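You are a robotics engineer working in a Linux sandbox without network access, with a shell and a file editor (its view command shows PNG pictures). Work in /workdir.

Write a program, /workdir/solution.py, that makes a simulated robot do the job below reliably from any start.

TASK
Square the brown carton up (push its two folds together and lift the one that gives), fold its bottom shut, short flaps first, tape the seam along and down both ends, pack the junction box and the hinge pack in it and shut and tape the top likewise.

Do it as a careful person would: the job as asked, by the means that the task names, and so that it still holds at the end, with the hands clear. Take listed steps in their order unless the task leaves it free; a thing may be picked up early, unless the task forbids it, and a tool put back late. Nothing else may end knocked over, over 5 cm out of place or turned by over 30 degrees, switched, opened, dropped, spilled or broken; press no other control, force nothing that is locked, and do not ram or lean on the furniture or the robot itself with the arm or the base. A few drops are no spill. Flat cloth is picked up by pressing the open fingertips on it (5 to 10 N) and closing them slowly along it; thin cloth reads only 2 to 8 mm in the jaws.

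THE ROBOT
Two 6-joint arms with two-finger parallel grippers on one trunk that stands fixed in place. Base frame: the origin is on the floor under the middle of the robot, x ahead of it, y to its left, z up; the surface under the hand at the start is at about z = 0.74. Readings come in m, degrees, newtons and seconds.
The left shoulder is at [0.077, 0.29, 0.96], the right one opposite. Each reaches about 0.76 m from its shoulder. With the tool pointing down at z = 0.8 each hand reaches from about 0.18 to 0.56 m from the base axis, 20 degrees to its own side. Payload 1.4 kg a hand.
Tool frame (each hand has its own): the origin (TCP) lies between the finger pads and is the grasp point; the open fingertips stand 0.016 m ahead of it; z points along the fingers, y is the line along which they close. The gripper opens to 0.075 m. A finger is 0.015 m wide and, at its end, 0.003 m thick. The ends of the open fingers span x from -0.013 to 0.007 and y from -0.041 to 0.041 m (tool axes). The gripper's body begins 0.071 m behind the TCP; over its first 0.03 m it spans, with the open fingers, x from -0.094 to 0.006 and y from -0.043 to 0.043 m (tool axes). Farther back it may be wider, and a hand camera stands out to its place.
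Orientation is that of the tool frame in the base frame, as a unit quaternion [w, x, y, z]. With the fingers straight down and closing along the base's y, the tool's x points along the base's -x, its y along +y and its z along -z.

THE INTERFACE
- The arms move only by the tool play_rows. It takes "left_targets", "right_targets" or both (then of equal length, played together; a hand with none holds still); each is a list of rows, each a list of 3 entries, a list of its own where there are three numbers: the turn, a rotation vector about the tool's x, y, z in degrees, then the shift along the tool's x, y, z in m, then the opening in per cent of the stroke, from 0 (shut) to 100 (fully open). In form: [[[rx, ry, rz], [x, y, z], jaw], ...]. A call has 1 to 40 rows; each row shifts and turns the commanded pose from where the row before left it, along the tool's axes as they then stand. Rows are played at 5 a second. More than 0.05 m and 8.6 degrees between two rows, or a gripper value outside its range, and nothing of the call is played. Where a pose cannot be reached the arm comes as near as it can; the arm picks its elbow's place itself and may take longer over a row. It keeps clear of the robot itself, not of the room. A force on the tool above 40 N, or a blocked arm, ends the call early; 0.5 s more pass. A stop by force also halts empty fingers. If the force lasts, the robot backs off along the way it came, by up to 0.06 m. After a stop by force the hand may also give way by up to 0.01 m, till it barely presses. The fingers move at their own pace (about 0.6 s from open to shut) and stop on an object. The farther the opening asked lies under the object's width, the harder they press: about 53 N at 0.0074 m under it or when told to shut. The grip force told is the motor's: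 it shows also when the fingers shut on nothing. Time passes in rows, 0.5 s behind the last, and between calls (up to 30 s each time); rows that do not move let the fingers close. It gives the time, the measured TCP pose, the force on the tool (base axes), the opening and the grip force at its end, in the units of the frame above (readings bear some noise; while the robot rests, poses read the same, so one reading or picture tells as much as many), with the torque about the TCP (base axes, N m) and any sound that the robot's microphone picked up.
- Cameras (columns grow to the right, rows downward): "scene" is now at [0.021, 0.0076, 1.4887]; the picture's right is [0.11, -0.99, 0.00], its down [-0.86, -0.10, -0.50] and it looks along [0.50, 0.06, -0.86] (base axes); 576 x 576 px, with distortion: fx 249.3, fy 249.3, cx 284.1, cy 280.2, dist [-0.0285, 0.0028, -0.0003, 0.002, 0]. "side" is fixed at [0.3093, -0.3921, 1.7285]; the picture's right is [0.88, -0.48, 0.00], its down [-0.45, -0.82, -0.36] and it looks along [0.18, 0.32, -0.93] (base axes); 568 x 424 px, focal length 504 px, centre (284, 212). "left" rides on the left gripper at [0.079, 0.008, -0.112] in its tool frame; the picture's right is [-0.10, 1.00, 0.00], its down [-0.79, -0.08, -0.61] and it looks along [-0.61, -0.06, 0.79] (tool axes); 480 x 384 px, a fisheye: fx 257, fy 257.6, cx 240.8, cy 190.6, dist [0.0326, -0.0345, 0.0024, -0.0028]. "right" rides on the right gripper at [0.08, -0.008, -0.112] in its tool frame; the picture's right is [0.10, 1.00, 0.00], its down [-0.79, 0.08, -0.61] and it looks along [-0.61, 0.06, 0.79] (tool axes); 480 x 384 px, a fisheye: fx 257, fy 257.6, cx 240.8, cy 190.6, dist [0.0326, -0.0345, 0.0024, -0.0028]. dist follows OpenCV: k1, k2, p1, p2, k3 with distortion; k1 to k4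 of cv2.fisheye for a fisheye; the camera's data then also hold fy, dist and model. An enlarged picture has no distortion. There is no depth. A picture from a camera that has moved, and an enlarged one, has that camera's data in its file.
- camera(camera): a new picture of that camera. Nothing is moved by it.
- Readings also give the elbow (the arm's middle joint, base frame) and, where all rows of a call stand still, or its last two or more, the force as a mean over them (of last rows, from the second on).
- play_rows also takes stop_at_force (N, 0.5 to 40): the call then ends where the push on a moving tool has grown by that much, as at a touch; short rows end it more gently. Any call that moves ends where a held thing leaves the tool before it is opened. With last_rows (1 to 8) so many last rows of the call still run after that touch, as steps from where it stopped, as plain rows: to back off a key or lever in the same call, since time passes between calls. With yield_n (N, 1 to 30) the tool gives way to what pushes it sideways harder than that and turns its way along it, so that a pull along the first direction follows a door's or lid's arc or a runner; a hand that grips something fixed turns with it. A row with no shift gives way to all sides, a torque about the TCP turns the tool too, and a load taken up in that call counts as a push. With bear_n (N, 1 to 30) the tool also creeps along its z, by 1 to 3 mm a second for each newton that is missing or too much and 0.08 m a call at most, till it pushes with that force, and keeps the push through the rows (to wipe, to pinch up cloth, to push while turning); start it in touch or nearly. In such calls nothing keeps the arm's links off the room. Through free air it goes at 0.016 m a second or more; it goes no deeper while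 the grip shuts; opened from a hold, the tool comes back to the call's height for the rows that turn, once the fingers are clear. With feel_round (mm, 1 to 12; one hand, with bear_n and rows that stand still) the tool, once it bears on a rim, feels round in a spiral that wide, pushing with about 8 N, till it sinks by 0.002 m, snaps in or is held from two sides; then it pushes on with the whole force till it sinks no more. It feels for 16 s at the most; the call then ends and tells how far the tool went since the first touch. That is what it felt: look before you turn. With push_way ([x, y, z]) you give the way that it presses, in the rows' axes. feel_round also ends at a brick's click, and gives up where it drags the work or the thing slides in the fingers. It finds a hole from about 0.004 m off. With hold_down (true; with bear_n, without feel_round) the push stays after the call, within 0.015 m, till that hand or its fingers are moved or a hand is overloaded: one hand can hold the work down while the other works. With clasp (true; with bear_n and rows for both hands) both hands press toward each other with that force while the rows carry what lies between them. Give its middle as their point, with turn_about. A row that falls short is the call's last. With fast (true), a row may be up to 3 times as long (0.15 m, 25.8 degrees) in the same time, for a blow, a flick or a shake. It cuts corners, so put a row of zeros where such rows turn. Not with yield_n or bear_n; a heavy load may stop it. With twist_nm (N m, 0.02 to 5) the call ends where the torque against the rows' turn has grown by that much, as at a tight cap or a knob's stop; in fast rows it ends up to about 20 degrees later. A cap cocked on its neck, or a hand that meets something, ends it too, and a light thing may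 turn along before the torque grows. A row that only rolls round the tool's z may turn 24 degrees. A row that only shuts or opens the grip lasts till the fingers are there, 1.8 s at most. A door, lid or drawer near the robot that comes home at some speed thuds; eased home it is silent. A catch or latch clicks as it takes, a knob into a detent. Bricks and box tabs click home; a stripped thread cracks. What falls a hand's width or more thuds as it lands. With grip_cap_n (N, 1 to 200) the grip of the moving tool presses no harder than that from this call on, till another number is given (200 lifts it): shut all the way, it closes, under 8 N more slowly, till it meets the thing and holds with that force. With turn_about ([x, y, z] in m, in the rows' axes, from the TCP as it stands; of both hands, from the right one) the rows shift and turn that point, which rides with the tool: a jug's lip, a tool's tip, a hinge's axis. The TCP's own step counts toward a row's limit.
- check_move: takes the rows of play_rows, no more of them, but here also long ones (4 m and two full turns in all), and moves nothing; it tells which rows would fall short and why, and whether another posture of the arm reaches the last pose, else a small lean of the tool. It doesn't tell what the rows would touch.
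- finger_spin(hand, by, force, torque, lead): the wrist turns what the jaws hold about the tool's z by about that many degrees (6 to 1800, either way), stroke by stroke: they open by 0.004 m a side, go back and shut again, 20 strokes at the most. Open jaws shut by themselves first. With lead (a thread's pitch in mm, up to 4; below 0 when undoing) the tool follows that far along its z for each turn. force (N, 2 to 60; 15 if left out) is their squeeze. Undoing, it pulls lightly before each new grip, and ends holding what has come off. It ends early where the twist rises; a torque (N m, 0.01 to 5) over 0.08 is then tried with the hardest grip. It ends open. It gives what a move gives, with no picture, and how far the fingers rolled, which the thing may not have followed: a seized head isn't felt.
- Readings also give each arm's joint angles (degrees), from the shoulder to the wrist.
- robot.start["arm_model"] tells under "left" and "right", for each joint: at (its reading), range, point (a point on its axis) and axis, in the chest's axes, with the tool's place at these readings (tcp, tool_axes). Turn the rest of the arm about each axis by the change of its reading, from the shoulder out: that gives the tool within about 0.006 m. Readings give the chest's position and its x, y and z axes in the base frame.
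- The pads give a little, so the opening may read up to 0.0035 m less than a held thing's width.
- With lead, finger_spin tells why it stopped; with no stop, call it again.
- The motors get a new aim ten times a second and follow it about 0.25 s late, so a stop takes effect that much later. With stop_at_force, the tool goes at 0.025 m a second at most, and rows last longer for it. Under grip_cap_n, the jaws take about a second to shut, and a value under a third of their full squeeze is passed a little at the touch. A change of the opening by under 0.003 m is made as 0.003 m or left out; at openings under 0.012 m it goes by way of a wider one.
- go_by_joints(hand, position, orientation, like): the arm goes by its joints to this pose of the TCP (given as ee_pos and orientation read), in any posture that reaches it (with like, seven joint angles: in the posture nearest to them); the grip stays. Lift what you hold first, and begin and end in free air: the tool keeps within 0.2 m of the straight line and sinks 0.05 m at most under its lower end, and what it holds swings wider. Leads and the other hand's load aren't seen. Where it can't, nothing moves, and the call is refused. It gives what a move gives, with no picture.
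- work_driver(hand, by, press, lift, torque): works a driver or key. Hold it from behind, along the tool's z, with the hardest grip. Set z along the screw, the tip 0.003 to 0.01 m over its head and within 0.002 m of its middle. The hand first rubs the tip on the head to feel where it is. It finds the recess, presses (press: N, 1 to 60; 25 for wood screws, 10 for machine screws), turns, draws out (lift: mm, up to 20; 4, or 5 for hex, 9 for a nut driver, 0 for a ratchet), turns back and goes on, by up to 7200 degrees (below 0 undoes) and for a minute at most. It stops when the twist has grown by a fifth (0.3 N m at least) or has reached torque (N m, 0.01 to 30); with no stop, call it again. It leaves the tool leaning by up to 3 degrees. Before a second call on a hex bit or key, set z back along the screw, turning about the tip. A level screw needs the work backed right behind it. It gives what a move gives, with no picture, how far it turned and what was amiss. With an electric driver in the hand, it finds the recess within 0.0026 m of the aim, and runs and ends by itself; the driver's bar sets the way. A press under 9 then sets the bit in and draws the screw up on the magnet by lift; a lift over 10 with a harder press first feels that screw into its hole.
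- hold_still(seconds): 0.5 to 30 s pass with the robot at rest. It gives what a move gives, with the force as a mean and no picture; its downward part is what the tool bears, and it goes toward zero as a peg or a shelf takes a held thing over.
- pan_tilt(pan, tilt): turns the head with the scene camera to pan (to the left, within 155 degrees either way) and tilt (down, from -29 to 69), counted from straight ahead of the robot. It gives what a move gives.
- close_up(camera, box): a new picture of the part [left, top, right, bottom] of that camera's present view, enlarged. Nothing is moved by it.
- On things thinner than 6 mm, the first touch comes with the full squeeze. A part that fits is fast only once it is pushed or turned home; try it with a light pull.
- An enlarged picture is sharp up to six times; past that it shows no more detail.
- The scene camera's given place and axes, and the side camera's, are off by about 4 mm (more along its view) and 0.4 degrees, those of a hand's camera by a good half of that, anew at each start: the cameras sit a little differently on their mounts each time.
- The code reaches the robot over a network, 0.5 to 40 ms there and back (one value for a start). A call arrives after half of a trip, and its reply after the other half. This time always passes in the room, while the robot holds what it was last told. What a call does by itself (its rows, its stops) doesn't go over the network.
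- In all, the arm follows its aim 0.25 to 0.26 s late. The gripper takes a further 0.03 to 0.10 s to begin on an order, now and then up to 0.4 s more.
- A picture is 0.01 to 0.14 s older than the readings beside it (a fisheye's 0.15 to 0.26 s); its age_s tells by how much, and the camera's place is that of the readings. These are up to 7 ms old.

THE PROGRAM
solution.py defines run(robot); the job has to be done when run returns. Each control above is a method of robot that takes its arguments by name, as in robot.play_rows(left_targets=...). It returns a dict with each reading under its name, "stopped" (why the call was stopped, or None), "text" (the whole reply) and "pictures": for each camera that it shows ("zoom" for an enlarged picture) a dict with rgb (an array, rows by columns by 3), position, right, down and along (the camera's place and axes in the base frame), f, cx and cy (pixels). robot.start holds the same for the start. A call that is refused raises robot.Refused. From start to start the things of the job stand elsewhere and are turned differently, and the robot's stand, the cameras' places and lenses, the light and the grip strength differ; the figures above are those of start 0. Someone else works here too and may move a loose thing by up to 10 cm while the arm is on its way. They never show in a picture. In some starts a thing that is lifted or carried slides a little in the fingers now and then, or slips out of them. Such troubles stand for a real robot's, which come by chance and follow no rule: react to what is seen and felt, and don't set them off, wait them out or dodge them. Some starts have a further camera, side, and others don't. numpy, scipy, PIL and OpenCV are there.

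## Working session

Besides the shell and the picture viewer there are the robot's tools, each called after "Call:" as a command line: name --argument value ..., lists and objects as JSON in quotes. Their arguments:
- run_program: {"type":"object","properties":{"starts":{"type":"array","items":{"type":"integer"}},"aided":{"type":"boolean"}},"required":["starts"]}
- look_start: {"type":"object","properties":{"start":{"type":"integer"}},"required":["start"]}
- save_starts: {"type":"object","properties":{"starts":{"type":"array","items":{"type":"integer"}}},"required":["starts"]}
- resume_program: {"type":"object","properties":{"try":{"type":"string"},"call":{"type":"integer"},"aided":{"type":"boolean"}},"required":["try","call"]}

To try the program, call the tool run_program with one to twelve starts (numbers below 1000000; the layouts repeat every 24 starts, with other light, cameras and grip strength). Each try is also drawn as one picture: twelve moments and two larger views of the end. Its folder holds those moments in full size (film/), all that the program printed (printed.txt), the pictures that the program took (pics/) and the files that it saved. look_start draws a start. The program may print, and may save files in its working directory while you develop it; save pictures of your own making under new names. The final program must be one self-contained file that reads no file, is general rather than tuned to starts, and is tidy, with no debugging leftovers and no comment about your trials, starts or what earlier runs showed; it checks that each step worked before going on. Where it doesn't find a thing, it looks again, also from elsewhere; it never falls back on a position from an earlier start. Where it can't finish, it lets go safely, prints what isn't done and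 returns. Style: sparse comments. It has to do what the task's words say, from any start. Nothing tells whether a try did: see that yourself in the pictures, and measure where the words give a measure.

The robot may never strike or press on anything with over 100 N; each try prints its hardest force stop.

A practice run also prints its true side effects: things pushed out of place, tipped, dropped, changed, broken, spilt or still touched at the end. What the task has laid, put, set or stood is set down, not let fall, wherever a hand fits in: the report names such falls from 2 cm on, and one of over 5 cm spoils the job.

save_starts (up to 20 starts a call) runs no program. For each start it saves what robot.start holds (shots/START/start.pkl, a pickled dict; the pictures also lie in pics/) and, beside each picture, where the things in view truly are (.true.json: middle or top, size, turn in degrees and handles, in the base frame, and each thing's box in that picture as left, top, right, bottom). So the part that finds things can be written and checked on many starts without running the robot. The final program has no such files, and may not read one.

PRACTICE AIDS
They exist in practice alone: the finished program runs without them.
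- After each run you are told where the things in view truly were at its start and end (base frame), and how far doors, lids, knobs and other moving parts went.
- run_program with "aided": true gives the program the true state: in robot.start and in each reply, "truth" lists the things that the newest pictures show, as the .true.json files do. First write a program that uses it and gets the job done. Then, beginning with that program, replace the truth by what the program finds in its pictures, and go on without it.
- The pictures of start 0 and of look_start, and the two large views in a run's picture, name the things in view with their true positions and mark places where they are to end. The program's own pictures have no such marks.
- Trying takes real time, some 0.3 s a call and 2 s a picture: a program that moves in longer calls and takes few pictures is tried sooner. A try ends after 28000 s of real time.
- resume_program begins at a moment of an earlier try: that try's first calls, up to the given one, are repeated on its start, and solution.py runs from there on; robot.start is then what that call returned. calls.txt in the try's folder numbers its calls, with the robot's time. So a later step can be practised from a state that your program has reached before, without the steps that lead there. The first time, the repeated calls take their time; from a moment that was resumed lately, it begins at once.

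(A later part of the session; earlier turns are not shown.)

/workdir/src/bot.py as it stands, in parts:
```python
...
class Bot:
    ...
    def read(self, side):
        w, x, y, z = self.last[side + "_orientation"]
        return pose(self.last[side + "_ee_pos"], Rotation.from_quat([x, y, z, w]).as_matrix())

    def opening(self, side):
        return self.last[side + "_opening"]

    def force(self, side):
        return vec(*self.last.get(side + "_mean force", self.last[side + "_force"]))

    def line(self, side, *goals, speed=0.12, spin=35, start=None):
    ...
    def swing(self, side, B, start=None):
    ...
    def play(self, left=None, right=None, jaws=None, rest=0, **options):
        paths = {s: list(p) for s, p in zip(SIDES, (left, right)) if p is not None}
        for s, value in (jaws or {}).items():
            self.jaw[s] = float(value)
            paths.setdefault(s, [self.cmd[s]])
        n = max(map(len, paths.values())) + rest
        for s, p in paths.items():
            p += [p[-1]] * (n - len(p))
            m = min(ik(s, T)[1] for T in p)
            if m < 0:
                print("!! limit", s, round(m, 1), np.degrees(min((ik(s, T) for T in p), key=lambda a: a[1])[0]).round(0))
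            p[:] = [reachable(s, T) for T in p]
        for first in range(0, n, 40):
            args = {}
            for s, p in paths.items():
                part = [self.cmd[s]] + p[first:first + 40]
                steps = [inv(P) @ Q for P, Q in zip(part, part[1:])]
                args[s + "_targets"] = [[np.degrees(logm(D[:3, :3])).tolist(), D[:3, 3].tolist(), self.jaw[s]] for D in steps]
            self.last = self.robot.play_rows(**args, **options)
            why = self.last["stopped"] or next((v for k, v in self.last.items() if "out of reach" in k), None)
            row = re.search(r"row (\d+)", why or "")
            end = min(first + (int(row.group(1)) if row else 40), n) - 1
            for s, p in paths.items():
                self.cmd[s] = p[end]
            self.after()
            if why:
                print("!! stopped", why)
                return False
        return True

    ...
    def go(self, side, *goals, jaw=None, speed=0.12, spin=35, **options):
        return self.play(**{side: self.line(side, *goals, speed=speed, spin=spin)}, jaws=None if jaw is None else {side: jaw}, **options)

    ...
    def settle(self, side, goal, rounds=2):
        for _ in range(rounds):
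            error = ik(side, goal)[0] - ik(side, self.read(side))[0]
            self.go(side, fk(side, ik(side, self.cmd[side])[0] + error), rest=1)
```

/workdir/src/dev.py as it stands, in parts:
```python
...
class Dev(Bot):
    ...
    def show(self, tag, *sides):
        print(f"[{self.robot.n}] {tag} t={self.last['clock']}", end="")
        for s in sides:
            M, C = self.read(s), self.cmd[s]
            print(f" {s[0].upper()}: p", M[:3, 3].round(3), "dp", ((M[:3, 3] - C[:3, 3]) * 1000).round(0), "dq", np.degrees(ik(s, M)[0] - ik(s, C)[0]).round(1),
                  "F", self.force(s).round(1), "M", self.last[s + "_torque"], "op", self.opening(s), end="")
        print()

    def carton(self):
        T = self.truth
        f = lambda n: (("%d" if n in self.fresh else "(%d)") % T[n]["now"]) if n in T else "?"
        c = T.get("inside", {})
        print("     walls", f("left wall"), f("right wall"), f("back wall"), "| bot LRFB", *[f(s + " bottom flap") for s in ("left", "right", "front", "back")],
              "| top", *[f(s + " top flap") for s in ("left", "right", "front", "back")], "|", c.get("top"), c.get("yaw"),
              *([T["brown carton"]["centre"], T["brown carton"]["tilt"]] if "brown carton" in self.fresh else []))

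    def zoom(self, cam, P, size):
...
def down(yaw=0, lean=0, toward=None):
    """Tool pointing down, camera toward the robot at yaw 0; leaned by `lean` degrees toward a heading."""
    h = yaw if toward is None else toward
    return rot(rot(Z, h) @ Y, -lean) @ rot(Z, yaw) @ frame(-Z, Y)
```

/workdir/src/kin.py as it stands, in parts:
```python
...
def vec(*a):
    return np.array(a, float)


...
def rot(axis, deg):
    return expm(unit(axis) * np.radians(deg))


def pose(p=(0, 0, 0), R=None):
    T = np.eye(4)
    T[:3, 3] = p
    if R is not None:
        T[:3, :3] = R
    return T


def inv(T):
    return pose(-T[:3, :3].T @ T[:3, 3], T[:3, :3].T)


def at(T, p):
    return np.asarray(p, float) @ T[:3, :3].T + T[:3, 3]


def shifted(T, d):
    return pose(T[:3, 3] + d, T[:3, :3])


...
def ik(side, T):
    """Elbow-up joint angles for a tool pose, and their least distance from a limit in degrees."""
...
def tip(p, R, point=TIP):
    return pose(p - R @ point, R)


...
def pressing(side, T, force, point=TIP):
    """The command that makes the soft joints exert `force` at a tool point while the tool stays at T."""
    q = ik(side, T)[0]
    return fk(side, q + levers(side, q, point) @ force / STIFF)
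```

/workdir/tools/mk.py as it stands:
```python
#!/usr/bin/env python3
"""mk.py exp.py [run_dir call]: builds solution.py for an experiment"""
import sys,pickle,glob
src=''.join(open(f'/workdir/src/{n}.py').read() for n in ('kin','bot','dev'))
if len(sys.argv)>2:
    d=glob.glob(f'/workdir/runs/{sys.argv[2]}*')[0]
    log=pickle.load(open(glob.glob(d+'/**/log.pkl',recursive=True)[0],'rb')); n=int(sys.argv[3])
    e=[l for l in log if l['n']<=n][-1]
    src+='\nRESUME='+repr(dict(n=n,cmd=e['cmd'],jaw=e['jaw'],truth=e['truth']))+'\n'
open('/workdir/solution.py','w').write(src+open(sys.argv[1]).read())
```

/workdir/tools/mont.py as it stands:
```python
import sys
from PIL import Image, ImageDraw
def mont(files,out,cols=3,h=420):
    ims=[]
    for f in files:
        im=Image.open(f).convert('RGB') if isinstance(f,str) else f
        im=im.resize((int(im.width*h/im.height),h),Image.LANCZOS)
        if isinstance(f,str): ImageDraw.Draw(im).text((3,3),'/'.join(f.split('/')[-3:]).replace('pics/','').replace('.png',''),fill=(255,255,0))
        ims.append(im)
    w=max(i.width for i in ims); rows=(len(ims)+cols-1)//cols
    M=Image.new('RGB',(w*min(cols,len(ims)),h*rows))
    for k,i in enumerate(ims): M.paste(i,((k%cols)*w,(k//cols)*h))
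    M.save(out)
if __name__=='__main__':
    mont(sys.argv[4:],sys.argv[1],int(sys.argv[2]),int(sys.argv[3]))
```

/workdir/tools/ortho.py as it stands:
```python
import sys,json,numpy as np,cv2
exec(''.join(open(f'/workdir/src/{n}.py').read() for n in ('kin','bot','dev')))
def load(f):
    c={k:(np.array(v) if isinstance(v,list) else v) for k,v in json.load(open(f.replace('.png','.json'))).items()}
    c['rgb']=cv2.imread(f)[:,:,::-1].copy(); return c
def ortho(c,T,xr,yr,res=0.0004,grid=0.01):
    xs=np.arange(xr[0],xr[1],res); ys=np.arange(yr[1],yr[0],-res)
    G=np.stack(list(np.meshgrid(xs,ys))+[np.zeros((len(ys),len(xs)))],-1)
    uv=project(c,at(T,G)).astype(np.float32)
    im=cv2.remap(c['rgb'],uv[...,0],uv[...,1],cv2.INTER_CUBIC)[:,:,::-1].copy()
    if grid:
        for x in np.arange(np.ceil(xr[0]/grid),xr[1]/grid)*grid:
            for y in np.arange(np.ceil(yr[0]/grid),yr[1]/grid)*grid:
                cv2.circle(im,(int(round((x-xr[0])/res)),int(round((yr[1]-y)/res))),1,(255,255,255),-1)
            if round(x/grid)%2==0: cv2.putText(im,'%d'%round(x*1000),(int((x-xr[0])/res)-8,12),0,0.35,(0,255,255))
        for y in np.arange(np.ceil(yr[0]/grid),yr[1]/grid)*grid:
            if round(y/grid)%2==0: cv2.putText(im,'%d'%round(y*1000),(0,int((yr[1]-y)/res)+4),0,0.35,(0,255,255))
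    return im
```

Call:
run_program --starts '[0]' --aided true

```text
start 0: the program ran to its end; ended at 22 s after 13 calls; force stops 0; side effects: carton is still touched; carton right is still touched; carton left is still touched; picture: runs/008_start0/film.png
truly, at the start (base frame, m): junction box middle [0.461, 0.146, 0.761], turned 44.0 degrees; brown carton inside top [0.42, -0.111, 0.813], turned -97.0 degrees; hinge pack middle [0.564, 0.109, 0.757], turned 101.0 degrees; red tape gun middle [0.483, -0.47, 0.769], turned -24.0 degrees; brown carton left bottom flap middle [0.386, -0.077, 0.748], turned to 0.0 degrees (shut 90.0, open 0.0); brown carton right bottom flap middle [0.361, -0.275, 0.744], turned to -0.0 degrees (shut 90.0, open 0.0); brown carton front bottom flap middle [0.378, -0.106, 0.741], turned to 0.0 degrees (shut 90.0, open 0.0); brown carton right wall middle [0.438, -0.285, 0.744], turned to 2.0 degrees (shut 90.0, open 0.0); brown carton left wall middle [0.463, -0.086, 0.748], turned to 2.0 degrees (shut 90.0, open 0.0); brown carton back bottom flap middle [0.361, -0.245, 0.75], turned to 0.0 degrees (shut 90.0, open 0.0); brown carton back wall middle [0.442, -0.255, 0.75], turned to 178.0 degrees (shut 90.0, open 0.0); brown carton back top flap middle [0.522, -0.265, 0.75], turned to 0.0 degrees (shut 90.0, open 0.0); brown carton left top flap middle [0.54, -0.096, 0.748], turned to 0.0 degrees (shut 90.0, open 0.0); brown carton front top flap middle [0.54, -0.126, 0.741], turned to 0.0 degrees (shut 90.0, open 0.0)
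truly, at the end (base frame, m): brown carton middle [0.454, -0.122, 0.746], turned -96.0 degrees; junction box middle [0.461, 0.146, 0.761], turned 44.0 degrees; brown carton inside top [0.414, -0.116, 0.818], turned -96.0 degrees; hinge pack middle [0.564, 0.109, 0.757], turned 101.0 degrees; brown carton left wall middle [0.456, -0.091, 0.752], turned to 2.0 degrees (shut 90.0, open 0.0); brown carton right wall middle [0.437, -0.291, 0.754], turned to 2.0 degrees (shut 90.0, open 0.0); brown carton left bottom flap middle [0.379, -0.084, 0.752], turned to 0.0 degrees (shut 90.0, open 0.0); brown carton back wall middle [0.44, -0.261, 0.76], turned to 178.0 degrees (shut 90.0, open 0.0); brown carton right bottom flap middle [0.36, -0.283, 0.754], turned to -0.0 degrees (shut 90.0, open 0.0); brown carton left top flap middle [0.533, -0.099, 0.752], turned to 0.0 degrees (shut 90.0, open 0.0); brown carton front bottom flap middle [0.373, -0.114, 0.746], turned to 0.0 degrees (shut 90.0, open 0.0); brown carton back bottom flap middle [0.359, -0.253, 0.76], turned to 0.0 degrees (shut 90.0, open 0.0); brown carton back top flap middle [0.521, -0.268, 0.76], turned to 0.0 degrees (shut 90.0, open 0.0); red tape gun middle [0.483, -0.47, 0.769], turned -24.0 degrees; brown carton front top flap middle [0.534, -0.129, 0.746], turned to 0.0 degrees (shut 90.0, open 0.0); leaflet middle [0.822, -0.161, 0.872], turned -84.0 degrees
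truly, parts that move: brown carton left bottom flap turns from 90 (shut) to 0 (open) degrees: 0 at the start, 0 to 0 on the way, 0 at the end; brown carton right bottom flap turns from 90 (shut) to 0 (open) degrees: -0 at the start, -0 to -0 on the way, -0 at the end; brown carton front bottom flap turns from 90 (shut) to 0 (open) degrees: 0 at the start, 0 to 0 on the way, 0 at the end; brown carton right wall turns from 90 (shut) to 0 (open) degrees: 2 at the start, 2 to 2 on the way, 2 at the end; brown carton left wall turns from 90 (shut) to 0 (open) degrees: 2 at the start, 2 to 2 on the way, 2 at the end; brown carton back bottom flap turns from 90 (shut) to 0 (open) degrees: 0 at the start, 0 to 0 on the way, 0 at the end; brown carton back wall turns from 90 (shut) to 0 (open) degrees: 178 at the start, 178 to 178 on the way, 178 at the end; brown carton back top flap turns from 90 (shut) to 0 (open) degrees: 0 at the start, 0 to 0 on the way, 0 at the end
.765] dp [ -2. -61. -22.] dq [-3.3  1.4  0.1 -3.2 13.1 -3.2] F [ -0.8 -12.4  -1.9] M [-0.15, -0.04, 0.04] op 0.0
     walls 2 2 178 | bot LRFB 0 0 0 0 | top 0 ? 0 0 | [0.416, -0.117, 0.816] -96.0
!! limit left -0.3 [-38.  76. -59.  54.  25. -30.]
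[7] F18 t=14.4 L: p [ 0.464 -0.016  0.758] dp [ 18.  98. -29.] dq [  5.    0.6   0.9  11.2 -15.1   4. ] F [ 1.4 15.4  0.5] M [0.23, -0.05, -0.08] op 0.0 R: p [ 0.429 -0.359  0.768] dp [  1. -78. -24.] dq [-4.2  1.2 -0.5 -3.2 17.  -4.2] F [ -1.6 -15.1  -1.2] M [-0.29, -0.02, 0.02] op 0.0
     walls 2 2 178 | bot LRFB 0 0 0 0 | top 0 ? 0 0 | [0.417, -0.116, 0.816] -96.0
!! limit left -0.4 [-39.  76. -59.  52.  28. -31.]
[8] F22 t=16.4 L: p [ 0.463 -0.018  0.758] dp [ 25. 117. -41.] dq [  6.2   1.    0.9  13.7 -18.5   5. ] F [ 2.9 19.1  2.9] M [0.3, -0.15, -0.06] op 0.0 R: p [ 0.429 -0.358  0.768] dp [  2. -96. -31.] dq [-5.2  1.2 -0.6 -3.9 20.9 -5. ] F [ -0.3 -19.5  -1.4] M [-0.36, 0.01, 0.05] op 0.0
     walls 2 2 178 | bot LRFB 0 0 0 0 | top 0 ? 0 0 | [0.417, -0.116, 0.816] -96.0
!! limit left -0.5 [-40.  76. -59.  49.  32. -32.]
[9] F26 t=18.3 L: p [ 0.463 -0.019  0.759] dp [ 34. 136. -53.] dq [  7.4   1.    1.7  15.7 -21.9   6. ] F [ 5.2 21.1  3.2] M [0.42, -0.13, -0.05] op 0.0 R: p [ 0.43  -0.356  0.769] dp [   5. -112.  -38.] dq [-6.2  1.1 -0.7 -4.4 24.9 -6. ] F [ -1.  -23.   -1.4] M [-0.42, 0.0, 0.08] op 0.0
     walls 2 2 178 | bot LRFB 0 0 0 0 | top 0 ? 0 0 | [0.417, -0.116, 0.817] -96.0
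!! limit left -0.6 [-42.  75. -59.  46.  35. -33.]
   >> 10 ['stops so far: 1']
!! stopped stopped in row 6 (right hand): the arm was blocked (hand on something outside); the commanded pose is now the measured one
[10] F30 t=19.9 L: p [ 0.464 -0.013  0.757] dp [ 46. 162. -69.] dq [  9.    1.5   1.9  18.7 -26.3   7.2] F [ 8.  23.2  4.6] M [-0.01, -0.03, 0.01] op 0.0 R: p [ 0.429 -0.364  0.769] dp [   7. -137.  -46.] dq [-7.9  0.9 -0.6 -5.6 30.1 -7.4] F [ -2.2 -26.5  -1.8] M [-0.03, 0.01, 0.04] op 0.0
     walls 2 2 178 | bot LRFB 0 0 0 0 | top 0 ? 0 0 | [0.416, -0.116, 0.817] -96.0
!! limit left -0.7 [-43.  75. -59.  44.  39. -34.]
   >> 11 ['stops so far: 1']
[11] F34 t=21.8 L: p [ 0.462 -0.011  0.759] dp [ 55. 182. -81.] dq [ 10.3   2.5   0.4  23.3 -30.    8.5] F [-4.8  8.1  0.4] M [0.12, -0.06, 0.04] op 0.0 R: p [ 0.429 -0.363  0.768] dp [   9. -152.  -55.] dq [-8.8  1.  -0.7 -6.2 34.2 -8.4] F [-1.8 -4.6  0.1] M [-0.07, -0.01, 0.01] op 0.0
     walls 2 2 178 | bot LRFB 0 0 0 0 | top 0 ? 0 0 | [0.414, -0.116, 0.818] -96.0
```

```bash
cd /workdir && python3 - <<'EOF'
s=open('src/bot.py').read()
s=s.replace("""                self.cmd[s] = p[end]
""","""                self.cmd[s] = self.read(s) if "now the measured" in (why or "") else p[end]
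""")
open('src/bot.py','w').write(s)
s=open('src/dev.py').read()
s=s.replace("""        print(f"[{self.robot.n}] {tag} t={self.last['clock']}", end="")""","""        print(f"[{self.robot.n}] {tag}", end="")""")
s=s.replace("""((M[:3, 3] - C[:3, 3]) * 1000).round(0), "dq", np.degrees(ik(s, M)[0] - ik(s, C)[0]).round(1),
                  "F", self.force(s).round(1), "M", self.last[s + "_torque"], "op", self.opening(s), end="")""","""((M[:3, 3] - C[:3, 3]) * 1000).round(0).astype(int),
                  "F", self.force(s).round(0).astype(int), "op", round(self.opening(s) * 1000, 1), end="")""")
s+='''

def quiet(fn):
    """Sends the prints to out.txt."""
    def run(robot):
        import contextlib, traceback
        with open("out.txt", "w") as f, contextlib.redirect_stdout(f):
            try:
                fn(robot)
            except Exception:
                traceback.print_exc(file=f)
    return run
'''
open('src/dev.py','w').write(s)
s=open('tools/mk.py').read()
s=s.replace("src+open(sys.argv[1]).read()","src+open(sys.argv[1]).read()+'\\nrun=quiet(run)\\n'")
open('tools/mk.py','w').write(s)
EOF
cat > tools/last.sh <<'EOF'
#!/bin/bash
# last.sh [cols] [height]: prints the newest try's output and makes v/a.png of its zooms
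d=$(ls -d /workdir/runs/* | tail -1); echo $d; cut -c1-260 $d/out.txt
ls $d/pics/*zoom.png >/dev/null 2>&1 && python3 /workdir/tools/mont.py /workdir/v/a.png ${1:-4} ${2:-360} $d/pics/*zoom.png
EOF
chmod +x tools/last.sh
cat > exp/e4.py <<'EOF'

def run(robot):
    b=Dev(robot)
    yaw=-97; C=pose([0.459,-0.116,0.74],rot(Z,yaw)); U=C[:3,0]
    RL=down(yaw+90,35,yaw); RR=down(yaw+90,60,yaw+180)
    L=lambda u,h,R=RL: tip(at(C,[u,0,h]),R)
    Rr=lambda u,h,R=RR: tip(at(C,[u,-0.02,h]),R)
    b.play(left=b.swing("left",L(-0.125,0.1)),right=b.swing("right",Rr(0.26,0.1)),jaws={"left":0,"right":0})
    b.play(left=b.line("left",L(-0.125,-0.008),speed=0.06),right=b.line("right",Rr(0.26,-0.006),speed=0.06),rest=2); b.show("table","left","right")
    b.play(left=b.line("left",L(-0.095,-0.006),speed=0.04),right=b.line("right",Rr(0.235,0.002),speed=0.04),rest=2); b.show("touch","left","right"); b.carton()
    b.zoom("right",at(C,[0.24,-0.02,0]),0.1);b.zoom("left",at(C,[-0.1,0,0]),0.1)
    A,B=b.read("left"),b.read("right")
    for F,h in ((5,0),(10,0.01),(15,0.02),(20,0.02),(25,0.02),(30,0.02)):
        b.play(left=b.line("left",pressing("left",A,U*F-Z*2),speed=0.05),right=b.line("right",pressing("right",shifted(B,Z*h),-U*F+Z*F*h/0.34),speed=0.05),rest=4); b.show(f"F{F}","left","right"); b.carton()
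        if F==15: b.zoom("right",at(C,[0.24,-0.02,0.01]),0.1);b.zoom("left",at(C,[-0.1,0,0]),0.1)
        if b.truth["left wall"]["now"]>5: break
    b.zoom("scene",at(C,[0.07,0,0]),0.5)
EOF
tools/mk.py exp/e4.py
```

```text
(no output)
```

Call:
run_program --starts '[0]' --aided true

```text
start 0: the program ran to its end; ended at 19 s after 19 calls; force stops 0; side effects: tape gun is still touched; picture: runs/009_start0/film.png
truly, at the start (base frame, m): junction box middle [0.461, 0.146, 0.761], turned 44.0 degrees; brown carton inside top [0.42, -0.111, 0.813], turned -97.0 degrees; hinge pack middle [0.564, 0.109, 0.757], turned 101.0 degrees; red tape gun middle [0.483, -0.47, 0.769], turned -24.0 degrees; brown carton left bottom flap middle [0.386, -0.077, 0.748], turned to 0.0 degrees (shut 90.0, open 0.0); brown carton right bottom flap middle [0.361, -0.275, 0.744], turned to -0.0 degrees (shut 90.0, open 0.0); brown carton front bottom flap middle [0.378, -0.106, 0.741], turned to 0.0 degrees (shut 90.0, open 0.0); brown carton right wall middle [0.438, -0.285, 0.744], turned to 2.0 degrees (shut 90.0, open 0.0); brown carton left wall middle [0.463, -0.086, 0.748], turned to 2.0 degrees (shut 90.0, open 0.0); brown carton back bottom flap middle [0.361, -0.245, 0.75], turned to 0.0 degrees (shut 90.0, open 0.0); brown carton back wall middle [0.442, -0.255, 0.75], turned to 178.0 degrees (shut 90.0, open 0.0); brown carton back top flap middle [0.522, -0.265, 0.75], turned to 0.0 degrees (shut 90.0, open 0.0); brown carton left top flap middle [0.54, -0.096, 0.748], turned to 0.0 degrees (shut 90.0, open 0.0); brown carton front top flap middle [0.54, -0.126, 0.741], turned to 0.0 degrees (shut 90.0, open 0.0)
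truly, at the end (base frame, m): brown carton middle [0.458, -0.12, 0.741], turned -97.0 degrees; junction box middle [0.461, 0.146, 0.761], turned 44.0 degrees; brown carton inside top [0.419, -0.115, 0.813], turned -97.0 degrees; hinge pack middle [0.564, 0.109, 0.757], turned 101.0 degrees; brown carton left bottom flap middle [0.385, -0.081, 0.748], turned to 0.0 degrees (shut 90.0, open 0.0); brown carton front bottom flap middle [0.377, -0.11, 0.741], turned to 0.0 degrees (shut 90.0, open 0.0); brown carton left wall middle [0.462, -0.09, 0.748], turned to 2.0 degrees (shut 90.0, open 0.0); brown carton right wall middle [0.438, -0.289, 0.744], turned to 2.0 degrees (shut 90.0, open 0.0); brown carton back wall middle [0.441, -0.259, 0.75], turned to 178.0 degrees (shut 90.0, open 0.0); brown carton right top flap middle [0.515, -0.298, 0.744], turned to -0.0 degrees (shut 90.0, open 0.0); brown carton right bottom flap middle [0.361, -0.28, 0.744], turned to -0.0 degrees (shut 90.0, open 0.0); brown carton back top flap middle [0.522, -0.269, 0.75], turned to 0.0 degrees (shut 90.0, open 0.0); brown carton back bottom flap middle [0.361, -0.249, 0.75], turned to 0.0 degrees (shut 90.0, open 0.0); brown carton left top flap middle [0.539, -0.1, 0.748], turned to 0.0 degrees (shut 90.0, open 0.0); brown carton front top flap middle [0.539, -0.13, 0.741], turned to 0.0 degrees (shut 90.0, open 0.0); red tape gun middle [0.499, -0.451, 0.769], turned -27.0 degrees
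truly, parts that move: brown carton left bottom flap turns from 90 (shut) to 0 (open) degrees: 0 at the start, 0 to 0 on the way, 0 at the end; brown carton right bottom flap turns from 90 (shut) to 0 (open) degrees: -0 at the start, -0 to -0 on the way, -0 at the end; brown carton front bottom flap turns from 90 (shut) to 0 (open) degrees: 0 at the start, 0 to 0 on the way, 0 at the end; brown carton right wall turns from 90 (shut) to 0 (open) degrees: 2 at the start, 2 to 2 on the way, 2 at the end; brown carton left wall turns from 90 (shut) to 0 (open) degrees: 2 at the start, 2 to 2 on the way, 2 at the end; brown carton back bottom flap turns from 90 (shut) to 0 (open) degrees: 0 at the start, 0 to 0 on the way, 0 at the end; brown carton back wall turns from 90 (shut) to 0 (open) degrees: 178 at the start, 178 to 178 on the way, 178 at the end; brown carton back top flap turns from 90 (shut) to 0 (open) degrees: 0 at the start, 0 to 0 on the way, 0 at the end
```

```bash
cd /workdir && tools/last.sh 3 400
```

```text
/workdir/runs/009_start0
!! limit right -1.8 [-32.  61. -24.  90. -52. -43.]
[2] table L: p [0.48  0.015 0.758] dp [ 4 -3 12] F [ 0 -1  1] op 0.0 R: p [ 0.412 -0.388  0.792] dp [ 7 -2 50] F [-7  1 16] op 0.0
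[3] touch L: p [ 0.471 -0.009  0.755] dp [-1  4  8] F [-6  3  2] op 0.0 R: p [ 0.424 -0.371  0.788] dp [ 15 -10  38] F [-1 -5 14] op 0.0
     walls 2 2 178 | bot LRFB 0 0 0 0 | top 0 ? 0 0 | [0.42, -0.111, 0.813] -97.0
[8] F5 L: p [ 0.465 -0.024  0.758] dp [2 4 2] F [1 0 0] op 0.0 R: p [ 0.426 -0.361  0.794] dp [ 1 -5 -1] F [ 1 -1  1] op 0.0
     walls 2 2 178 | bot LRFB 0 0 0 0 | top 0 0 0 0 | [0.419, -0.115, 0.813] -97.0 [0.458, -0.12, 0.741] 0
[9] F10 L: p [ 0.457 -0.044  0.766] dp [ 0  6 -2] F [-1  1  0] op 0.0 R: p [ 0.425 -0.345  0.805] dp [-1 -3 -8] F [ 2 -2 -1] op 0.0
     walls 2 2 178 | bot LRFB 0 0 0 0 | top 0 0 0 0 | [0.419, -0.115, 0.813] -97.0 [0.458, -0.12, 0.741] 0
[10] F15 L: p [ 0.447 -0.064  0.774] dp [-2  7 -6] F [-2  2  0] op 0.0 R: p [ 0.424 -0.329  0.822] dp [ -3  -1 -10] F [ 2 -2 -2] op 0.0
     walls 2 2 178 | bot LRFB 0 0 0 0 | top 0 0 0 0 | [0.419, -0.115, 0.813] -97.0 [0.458, -0.12, 0.741] 0
[15] F20 L: p [ 0.439 -0.085  0.786] dp [-1  6 -7] F [-1  1  0] op 0.0 R: p [ 0.426 -0.317  0.831] dp [ -3  -2 -10] F [ 1 -2 -1] op 0.0
     walls 2 2 178 | bot LRFB 0 0 0 0 | top 0 0 0 0 | [0.419, -0.115, 0.813] -97.0 [0.458, -0.12, 0.741] 0
!! limit right -0.3 [-24.  65. -19.  88. -70. -38.]
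   >> 16 ['the right forearm leant on something, up to 4 N']
[16] F25 L: p [ 0.426 -0.103  0.796] dp [ -3   7 -11] F [-1  1  0] op 0.0 R: p [ 0.431 -0.309  0.837] dp [-1 -5 -8] F [ 2 -3 -1] op 0.0
     walls 2 2 178 | bot LRFB 0 0 0 0 | top 0 0 0 0 | [0.419, -0.115, 0.813] -97.0 [0.458, -0.12, 0.741] 0
!! limit right -2.2 [-23.  65. -19.  90. -73. -38.]
[17] F30 L: p [ 0.414 -0.119  0.806] dp [ -3   8 -15] F [-2  1 -1] op 0.0 R: p [ 0.436 -0.297  0.842] dp [ 0 -4 -7] F [ 1 -1 -1] op 0.0
     walls 2 2 178 | bot LRFB 0 0 0 0 | top 0 0 0 0 | [0.419, -0.115, 0.813] -97.0 [0.458, -0.12, 0.741] 0
```

View /workdir/v/a.png

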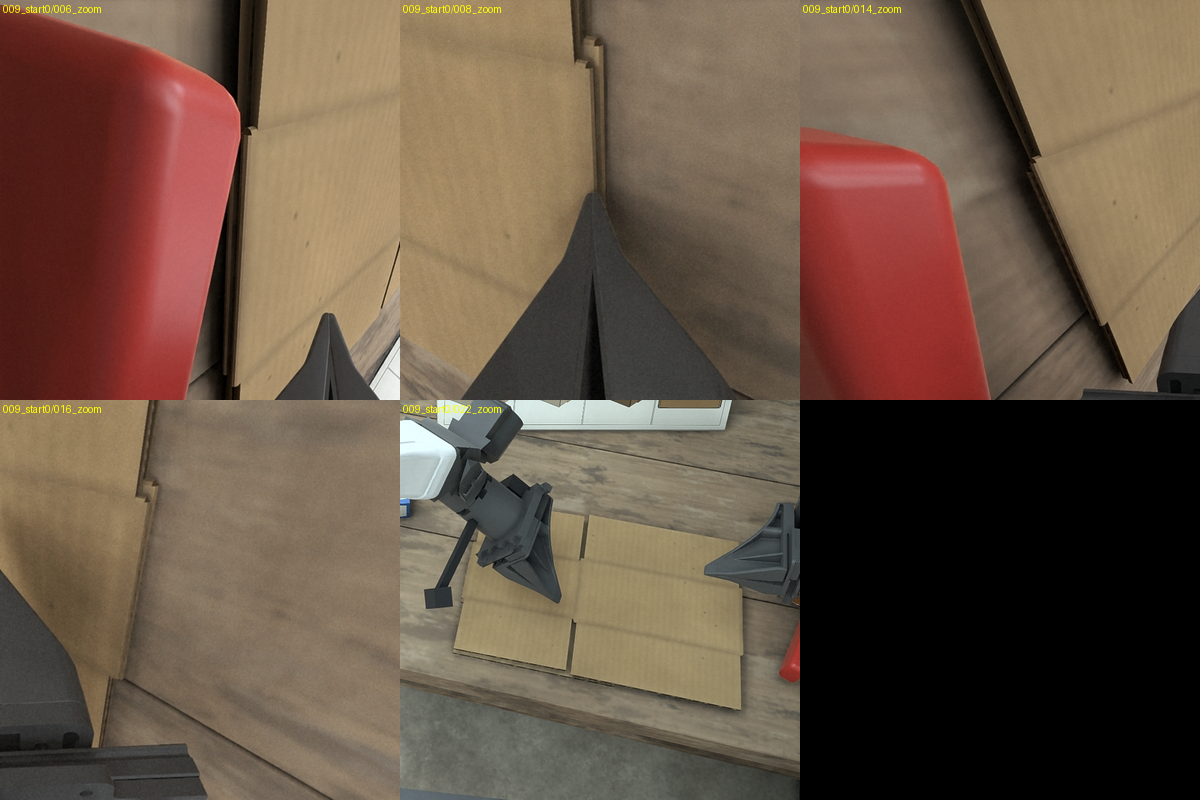

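```bash
cd /workdir && python3 - <<'EOF'
exec(open('/workdir/tools/ortho.py').read())
import glob,collections
D=collections.defaultdict(list)
for i in range(24):
    T={}
    for f in glob.glob(f'/workdir/shots/{i}/pics/*.true.json'):
        for t in json.load(open(f))['things']: T[t['name']]=t
    if 'brown carton' not in T: continue
    c=vec(*T['brown carton']['centre']); d=vec(*T['brown carton back wall']['pivot'])-c
    C=pose([c[0],c[1],T['junction box']['foot_top_z'][0]],rot(Z,np.degrees(np.arctan2(d[1],d[0]))))
    for n,t in T.items():
        if 'carton' in n:
            for k in ('centre','pivot','top'):
                if k in t: D[n,k].append(at(inv(C),t[k])*1000)
for k,v in sorted(D.items()): print(k,len(v),np.mean(v,0).round(1))
EOF
cat > exp/e4.py <<'EOF'

def run(robot):
    b=Dev(robot)
    yaw=-97; C=pose([0.459,-0.116,0.74],rot(Z,yaw)); U=C[:3,0]
    RL=rot(U,25)@down(yaw+90,-8,yaw); RR=down(yaw+90,20,yaw+180)
    L=lambda u,h,R=RL: tip(at(C,[u,0,h]),R)
    Rr=lambda u,h,R=RR: tip(at(C,[u,0,h]),R)
    print(ik("left",L(-0.1,0)))
    b.play(left=b.swing("left",L(-0.125,0.1)),right=b.swing("right",Rr(0.26,0.1)),jaws={"left":0,"right":0})
    b.play(left=b.line("left",L(-0.125,-0.012),speed=0.06),right=b.line("right",Rr(0.26,-0.006),speed=0.06),rest=2); b.show("table","left","right")
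    b.play(left=b.line("left",L(-0.095,-0.01),speed=0.04),right=b.line("right",Rr(0.235,-0.004),speed=0.04),rest=2); b.show("touch","left","right"); b.carton()
    A,B=b.read("left"),b.read("right")
    for F,h in ((5,0),(10,0.01),(14,0.02),(18,0.02),(22,0.02),(26,0.02),(30,0.02)):
        b.play(left=b.line("left",pressing("left",A,U*F-Z*4),speed=0.05),right=b.line("right",pressing("right",shifted(B,Z*h),-U*F+Z*F*h/0.34),speed=0.05),rest=4); b.show(f"F{F}","left","right"); b.carton()
        if F==14: b.zoom("right",at(C,[0.24,0,0.01]),0.1);b.zoom("left",at(C,[-0.1,0,0]),0.1)
        if b.truth["left wall"]["now"]>5: break
    b.zoom("scene",at(C,[0.07,0,0]),0.5)
EOF
tools/mk.py exp/e4.py
```

```text
('brown carton', 'centre') 22 [ 0.  -0.   1.7]
('brown carton back bottom flap', 'centre') 22 [139.9 -81.4  10.6]
('brown carton back bottom flap', 'pivot') 22 [139.9 -45.8  10.6]
('brown carton back top flap', 'centre') 18 [139.8  81.2  10.7]
('brown carton back top flap', 'pivot') 18 [140.   45.6  10.7]
('brown carton back wall', 'centre') 22 [139.9  -0.1  10.6]
('brown carton back wall', 'pivot') 22 [239.9   0.    8.6]
('brown carton front bottom flap', 'centre') 20 [  0.2 -81.4   1.7]
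('brown carton front bottom flap', 'pivot') 20 [  0.1 -45.8   1.7]
('brown carton front top flap', 'centre') 20 [-0.1 81.3  1.7]
('brown carton front top flap', 'pivot') 20 [ 0.1 45.5  1.7]
('brown carton inside', 'top') 22 [  0.1 -39.7  73.5]
('brown carton left bottom flap', 'centre') 20 [-29.9 -77.5   8.1]
('brown carton left bottom flap', 'pivot') 20 [-30.1 -41.9   8.1]
('brown carton left top flap', 'centre') 20 [-30.2  77.4   8.1]
('brown carton left top flap', 'pivot') 20 [-30.1  41.6   8.1]
('brown carton left wall', 'centre') 20 [-30.1  -0.1   8.1]
('brown carton left wall', 'pivot') 20 [39.9 -0.1  8.7]
('brown carton right bottom flap', 'centre') 5 [170.1 -77.3   4.6]
('brown carton right bottom flap', 'pivot') 5 [170.2 -41.7   4.6]
('brown carton right top flap', 'centre') 2 [170.2  77.8   4.5]
('brown carton right top flap', 'pivot') 2 [170.1  41.9   4.5]
('brown carton right wall', 'centre') 1 [170.5   0.5   4. ]
('brown carton right wall', 'pivot') 1 [100.3  -0.1   3. ]
```

Call:
run_program --starts '[0]' --aided true

```text
start 0: the program ran to its end; ended at 22 s after 16 calls; force stops 0; side effects: carton right is still touched; carton left is still touched; picture: runs/010_start0/film.png
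truly, at the start (base frame, m): junction box middle [0.461, 0.146, 0.761], turned 44.0 degrees; brown carton inside top [0.42, -0.111, 0.813], turned -97.0 degrees; hinge pack middle [0.564, 0.109, 0.757], turned 101.0 degrees; red tape gun middle [0.483, -0.47, 0.769], turned -24.0 degrees; brown carton left bottom flap middle [0.386, -0.077, 0.748], turned to 0.0 degrees (shut 90.0, open 0.0); brown carton right bottom flap middle [0.361, -0.275, 0.744], turned to -0.0 degrees (shut 90.0, open 0.0); brown carton front bottom flap middle [0.378, -0.106, 0.741], turned to 0.0 degrees (shut 90.0, open 0.0); brown carton right wall middle [0.438, -0.285, 0.744], turned to 2.0 degrees (shut 90.0, open 0.0); brown carton left wall middle [0.463, -0.086, 0.748], turned to 2.0 degrees (shut 90.0, open 0.0); brown carton back bottom flap middle [0.361, -0.245, 0.75], turned to 0.0 degrees (shut 90.0, open 0.0); brown carton back wall middle [0.442, -0.255, 0.75], turned to 178.0 degrees (shut 90.0, open 0.0); brown carton back top flap middle [0.522, -0.265, 0.75], turned to 0.0 degrees (shut 90.0, open 0.0); brown carton left top flap middle [0.54, -0.096, 0.748], turned to 0.0 degrees (shut 90.0, open 0.0); brown carton front top flap middle [0.54, -0.126, 0.741], turned to 0.0 degrees (shut 90.0, open 0.0)
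truly, at the end (base frame, m): brown carton middle [0.457, -0.112, 0.746], turned -98.0 degrees; junction box middle [0.461, 0.146, 0.761], turned 44.0 degrees; brown carton inside top [0.419, -0.104, 0.817], turned -98.0 degrees; hinge pack middle [0.564, 0.109, 0.757], turned 101.0 degrees; brown carton left wall middle [0.461, -0.082, 0.751], turned to 2.0 degrees (shut 90.0, open 0.0); brown carton right wall middle [0.435, -0.281, 0.755], turned to 2.0 degrees (shut 90.0, open 0.0); brown carton left bottom flap middle [0.385, -0.072, 0.751], turned to 0.0 degrees (shut 90.0, open 0.0); brown carton back wall middle [0.439, -0.251, 0.76], turned to 178.0 degrees (shut 90.0, open 0.0); brown carton left top flap middle [0.538, -0.093, 0.751], turned to 0.0 degrees (shut 90.0, open 0.0); brown carton right bottom flap middle [0.358, -0.27, 0.755], turned to -0.0 degrees (shut 90.0, open 0.0); brown carton front bottom flap middle [0.377, -0.102, 0.746], turned to 0.0 degrees (shut 90.0, open 0.0); brown carton back top flap middle [0.52, -0.261, 0.76], turned to 0.0 degrees (shut 90.0, open 0.0); brown carton front top flap middle [0.538, -0.123, 0.746], turned to 0.1 degrees (shut 90.0, open 0.0); brown carton back bottom flap middle [0.358, -0.24, 0.76], turned to 0.0 degrees (shut 90.0, open 0.0); red tape gun middle [0.483, -0.47, 0.769], turned -24.0 degrees; leaflet middle [0.822, -0.161, 0.872], turned -84.0 degrees
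truly, parts that move: brown carton left bottom flap turns from 90 (shut) to 0 (open) degrees: 0 at the start, 0 to 0 on the way, 0 at the end; brown carton right bottom flap turns from 90 (shut) to 0 (open) degrees: -0 at the start, -0 to -0 on the way, -0 at the end; brown carton front bottom flap turns from 90 (shut) to 0 (open) degrees: 0 at the start, 0 to 0 on the way, 0 at the end; brown carton right wall turns from 90 (shut) to 0 (open) degrees: 2 at the start, 2 to 2 on the way, 2 at the end; brown carton left wall turns from 90 (shut) to 0 (open) degrees: 2 at the start, 2 to 2 on the way, 2 at the end; brown carton back bottom flap turns from 90 (shut) to 0 (open) degrees: 0 at the start, 0 to 0 on the way, 0 at the end; brown carton back wall turns from 90 (shut) to 0 (open) degrees: 178 at the start, 178 to 178 on the way, 178 at the end; brown carton back top flap turns from 90 (shut) to 0 (open) degrees: 0 at the start, 0 to 0 on the way, 0 at the end
```

```bash
cd /workdir && tools/last.sh 3 400
```

```text
/workdir/runs/010_start0
(array([-0.7369,  1.0507, -0.4117,  0.6481, -0.363 , -0.5933]), np.float64(23.756538108472085))
[2] table L: p [0.47  0.005 0.757] dp [ 3 -2 14] F [0 0 4] op 0.0 R: p [ 0.43  -0.383  0.757] dp [ 4 -4  8] F [0 0 1] op 0.0
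[3] touch L: p [ 0.469 -0.007  0.758] dp [ 5 16 13] F [-4  7  4] op 0.0 R: p [ 0.431 -0.371  0.754] dp [  1 -16   3] F [ 3 -6  4] op 0.0
     walls 2 2 178 | bot LRFB 0 0 0 0 | top 0 ? 0 0 | [0.42, -0.111, 0.813] -97.0
[4] F5 L: p [ 0.468 -0.009  0.758] dp [11 30 10] F [0 5 4] op 0.0 R: p [ 0.432 -0.356  0.756] dp [  2 -10  -3] F [ 1 -2  1] op 0.0
     walls 2 2 178 | bot LRFB 0 0 0 0 | top 0 ? 0 0 | [0.42, -0.106, 0.813] -97.0
[5] F10 L: p [ 0.467 -0.011  0.758] dp [13 65  0] F [2 9 4] op 0.0 R: p [ 0.429 -0.354  0.758] dp [  1 -32 -18] F [ 0 -7 -2] op 0.0
     walls 2 2 178 | bot LRFB 0 0 0 0 | top 0 ? 0 0 | [0.42, -0.105, 0.813] -97.0
[6] F14 L: p [ 0.467 -0.013  0.758] dp [ 16  93 -10] F [ 1 14  4] op 0.0 R: p [ 0.427 -0.352  0.767] dp [  0 -49 -26] F [  0 -11  -2] op 0.0
     walls 2 2 178 | bot LRFB 0 0 0 0 | top 0 ? 0 0 | [0.419, -0.103, 0.816] -98.0
[11] F18 L: p [ 0.467 -0.014  0.758] dp [ 21 121 -22] F [ 3 16  4] op 0.0 R: p [ 0.428 -0.351  0.769] dp [  2 -66 -31] F [  1 -15  -2] op 0.0
     walls 2 2 178 | bot LRFB 0 0 0 0 | top 0 ? 0 0 | [0.419, -0.103, 0.816] -98.0 [0.458, -0.11, 0.745] 2
[12] F22 L: p [ 0.466 -0.016  0.758] dp [ 28 148 -36] F [ 4 19  4] op 0.0 R: p [ 0.428 -0.35   0.771] dp [  5 -82 -38] F [ -2 -17  -1] op 0.0
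     walls 2 2 178 | bot LRFB 0 0 0 0 | top 0 ? 0 0 | [0.419, -0.102, 0.817] -98.0 [0.458, -0.11, 0.745] 2
[13] F26 L: p [ 0.466 -0.017  0.759] dp [ 36 173 -51] F [ 3 22  3] op 0.0 R: p [ 0.428 -0.348  0.771] dp [  7 -97 -46] F [ -1 -22  -2] op 0.0
     walls 2 2 178 | bot LRFB 0 0 0 0 | top 0 ? 0 0 | [0.419, -0.102, 0.817] -98.0 [0.458, -0.11, 0.745] 2
   >> 14 ['stops so far: 1']
!! stopped stopped in row 8 (left hand): the arm was blocked (hand on something outside); the commanded pose is now the measured one
[14] F30 L: p [ 0.467 -0.011  0.758] dp [0 0 0] F [ 5 26  3] op 0.0 R: p [ 0.427 -0.356  0.772] dp [0 0 0] F [ -1 -26  -1] op 0.0
     walls 2 2 178 | bot LRFB 0 0 0 0 | top 0 ? 0 0 | [0.419, -0.104, 0.817] -98.0 [0.457, -0.112, 0.746] 2
```

View /workdir/v/a.png

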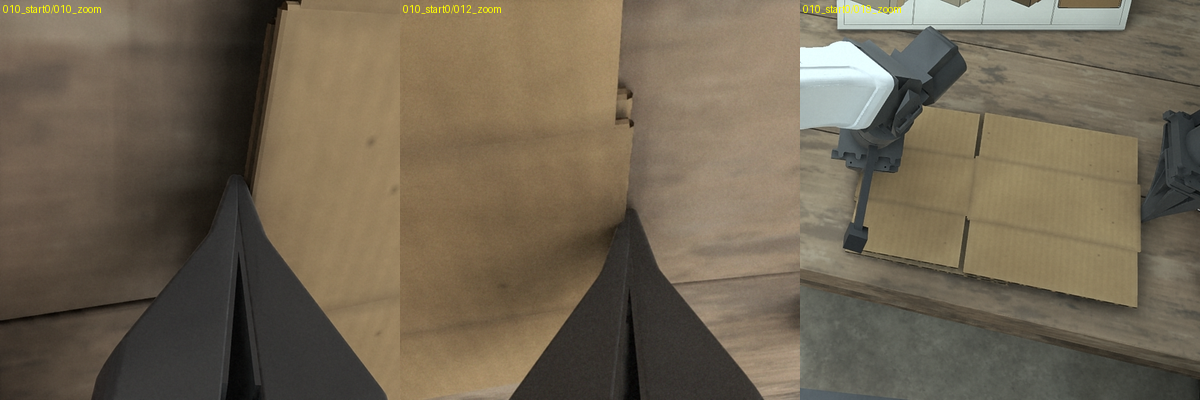

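```bash
cd /workdir && cat > exp/e4.py <<'EOF'

def run(robot):
    b=Dev(robot)
    yaw=-97; C=pose([0.459,-0.116,0.74],rot(Z,yaw)); U=C[:3,0]
    RL=down(yaw+90,40,yaw); RR=down(yaw+90,40,yaw+180)
    L=lambda u,h,R=RL: tip(at(C,[u,0,h]),R)
    Rr=lambda u,h,R=RR: tip(at(C,[u,0,h]),R)
    # slide the carton away from the gun first
    R0=down(yaw+90,15,yaw+180)
    b.play(left=b.swing("left",L(-0.2,0.1)),right=b.swing("right",Rr(0.26,0.1,R0)),jaws={"left":0,"right":0})
    b.go("right",Rr(0.26,-0.006,R0),Rr(0.18,-0.002,R0),Rr(0.22,0.01),speed=0.06,rest=2); b.carton()
    c=b.truth["inside"]; yaw=c["yaw"]; C=pose([c["top"][0],c["top"][1],0.74],rot(Z,yaw))@pose([0,0.0397,0]); U=C[:3,0]
    b.play(left=b.line("left",L(-0.115,0.02),L(-0.115,-0.010),speed=0.06),right=b.line("right",Rr(0.255,-0.010),speed=0.06),rest=2); b.show("table","left","right")
    z0=b.read("right")[2,3]
    b.go("left",L(-0.098,-0.006),speed=0.04)
    for u in (0.25,0.245,0.241,0.238):
        T=Rr(u,0); T[2,3]=z0+0.0055
        b.settle("right",T,2); b.show("near","left","right")
    b.zoom("right",at(C,[0.24,0,0.01]),0.08);b.zoom("left",at(C,[-0.1,0,0]),0.08)
    A,B=b.read("left"),b.read("right")
    for F,h in ((8,0),(10,0.01),(14,0.02),(18,0.02),(22,0.02),(26,0.02),(30,0.02)):
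        b.play(left=b.line("left",pressing("left",A,U*F-Z*4),speed=0.05),right=b.line("right",pressing("right",shifted(B,Z*h),-U*F+Z*F*h/0.34),speed=0.05),rest=4); b.show(f"F{F}","left","right"); b.carton()
        if F==14: b.zoom("right",at(C,[0.24,0,0.01]),0.08);b.zoom("left",at(C,[-0.1,0,0]),0.08)
        if b.truth["left wall"]["now"]>5: break
    b.zoom("scene",at(C,[0.07,0,0]),0.5)
EOF
tools/mk.py exp/e4.py
```

```text
(no output)
```

Call:
run_program --starts '[0]' --aided true

```text
start 0: the program ran to its end; ended at 31 s after 29 calls; force stops 0; side effects: none; picture: runs/011_start0/film.png
truly, at the start (base frame, m): junction box middle [0.461, 0.146, 0.761], turned 44.0 degrees; brown carton inside top [0.42, -0.111, 0.813], turned -97.0 degrees; hinge pack middle [0.564, 0.109, 0.757], turned 101.0 degrees; red tape gun middle [0.483, -0.47, 0.769], turned -24.0 degrees; brown carton left bottom flap middle [0.386, -0.077, 0.748], turned to 0.0 degrees (shut 90.0, open 0.0); brown carton right bottom flap middle [0.361, -0.275, 0.744], turned to -0.0 degrees (shut 90.0, open 0.0); brown carton front bottom flap middle [0.378, -0.106, 0.741], turned to 0.0 degrees (shut 90.0, open 0.0); brown carton right wall middle [0.438, -0.285, 0.744], turned to 2.0 degrees (shut 90.0, open 0.0); brown carton left wall middle [0.463, -0.086, 0.748], turned to 2.0 degrees (shut 90.0, open 0.0); brown carton back bottom flap middle [0.361, -0.245, 0.75], turned to 0.0 degrees (shut 90.0, open 0.0); brown carton back wall middle [0.442, -0.255, 0.75], turned to 178.0 degrees (shut 90.0, open 0.0); brown carton back top flap middle [0.522, -0.265, 0.75], turned to 0.0 degrees (shut 90.0, open 0.0); brown carton left top flap middle [0.54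, -0.096, 0.748], turned to 0.0 degrees (shut 90.0, open 0.0); brown carton front top flap middle [0.54, -0.126, 0.741], turned to 0.0 degrees (shut 90.0, open 0.0)
truly, at the end (base frame, m): brown carton middle [0.466, -0.05, 0.741], turned -96.0 degrees; junction box middle [0.461, 0.146, 0.761], turned 44.0 degrees; brown carton inside top [0.426, -0.046, 0.813], turned -96.0 degrees; hinge pack middle [0.564, 0.109, 0.757], turned 101.0 degrees; brown carton front bottom flap middle [0.385, -0.042, 0.741], turned to 0.0 degrees (shut 90.0, open 0.0); brown carton left bottom flap middle [0.392, -0.012, 0.748], turned to 0.0 degrees (shut 90.0, open 0.0); brown carton left wall middle [0.469, -0.02, 0.748], turned to 2.0 degrees (shut 90.0, open 0.0); brown carton back wall middle [0.451, -0.189, 0.75], turned to 178.0 degrees (shut 90.0, open 0.0); brown carton right wall middle [0.448, -0.219, 0.744], turned to 2.0 degrees (shut 90.0, open 0.0); brown carton back bottom flap middle [0.37, -0.181, 0.75], turned to 0.0 degrees (shut 90.0, open 0.0); brown carton right bottom flap middle [0.371, -0.211, 0.744], turned to -0.0 degrees (shut 90.0, open 0.0); brown carton right top flap middle [0.525, -0.227, 0.744], turned to -0.0 degrees (shut 90.0, open 0.0); brown carton back top flap middle [0.532, -0.198, 0.75], turned to 0.0 degrees (shut 90.0, open 0.0); brown carton left top flap middle [0.546, -0.028, 0.748], turned to 0.0 degrees (shut 90.0, open 0.0); brown carton front top flap middle [0.546, -0.059, 0.741], turned to 0.0 degrees (shut 90.0, open 0.0); red tape gun middle [0.483, -0.471, 0.769], turned -24.0 degrees
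truly, parts that move: brown carton left bottom flap turns from 90 (shut) to 0 (open) degrees: 0 at the start, 0 to 0 on the way, 0 at the end; brown carton right bottom flap turns from 90 (shut) to 0 (open) degrees: -0 at the start, -0 to -0 on the way, -0 at the end; brown carton front bottom flap turns from 90 (shut) to 0 (open) degrees: 0 at the start, 0 to 0 on the way, 0 at the end; brown carton right wall turns from 90 (shut) to 0 (open) degrees: 2 at the start, 2 to 2 on the way, 2 at the end; brown carton left wall turns from 90 (shut) to 0 (open) degrees: 2 at the start, 2 to 2 on the way, 2 at the end; brown carton back bottom flap turns from 90 (shut) to 0 (open) degrees: 0 at the start, 0 to 0 on the way, 0 at the end; brown carton back wall turns from 90 (shut) to 0 (open) degrees: 178 at the start, 178 to 178 on the way, 178 at the end; brown carton back top flap turns from 90 (shut) to 0 (open) degrees: 0 at the start, 0 to 0 on the way, 0 at the end
```

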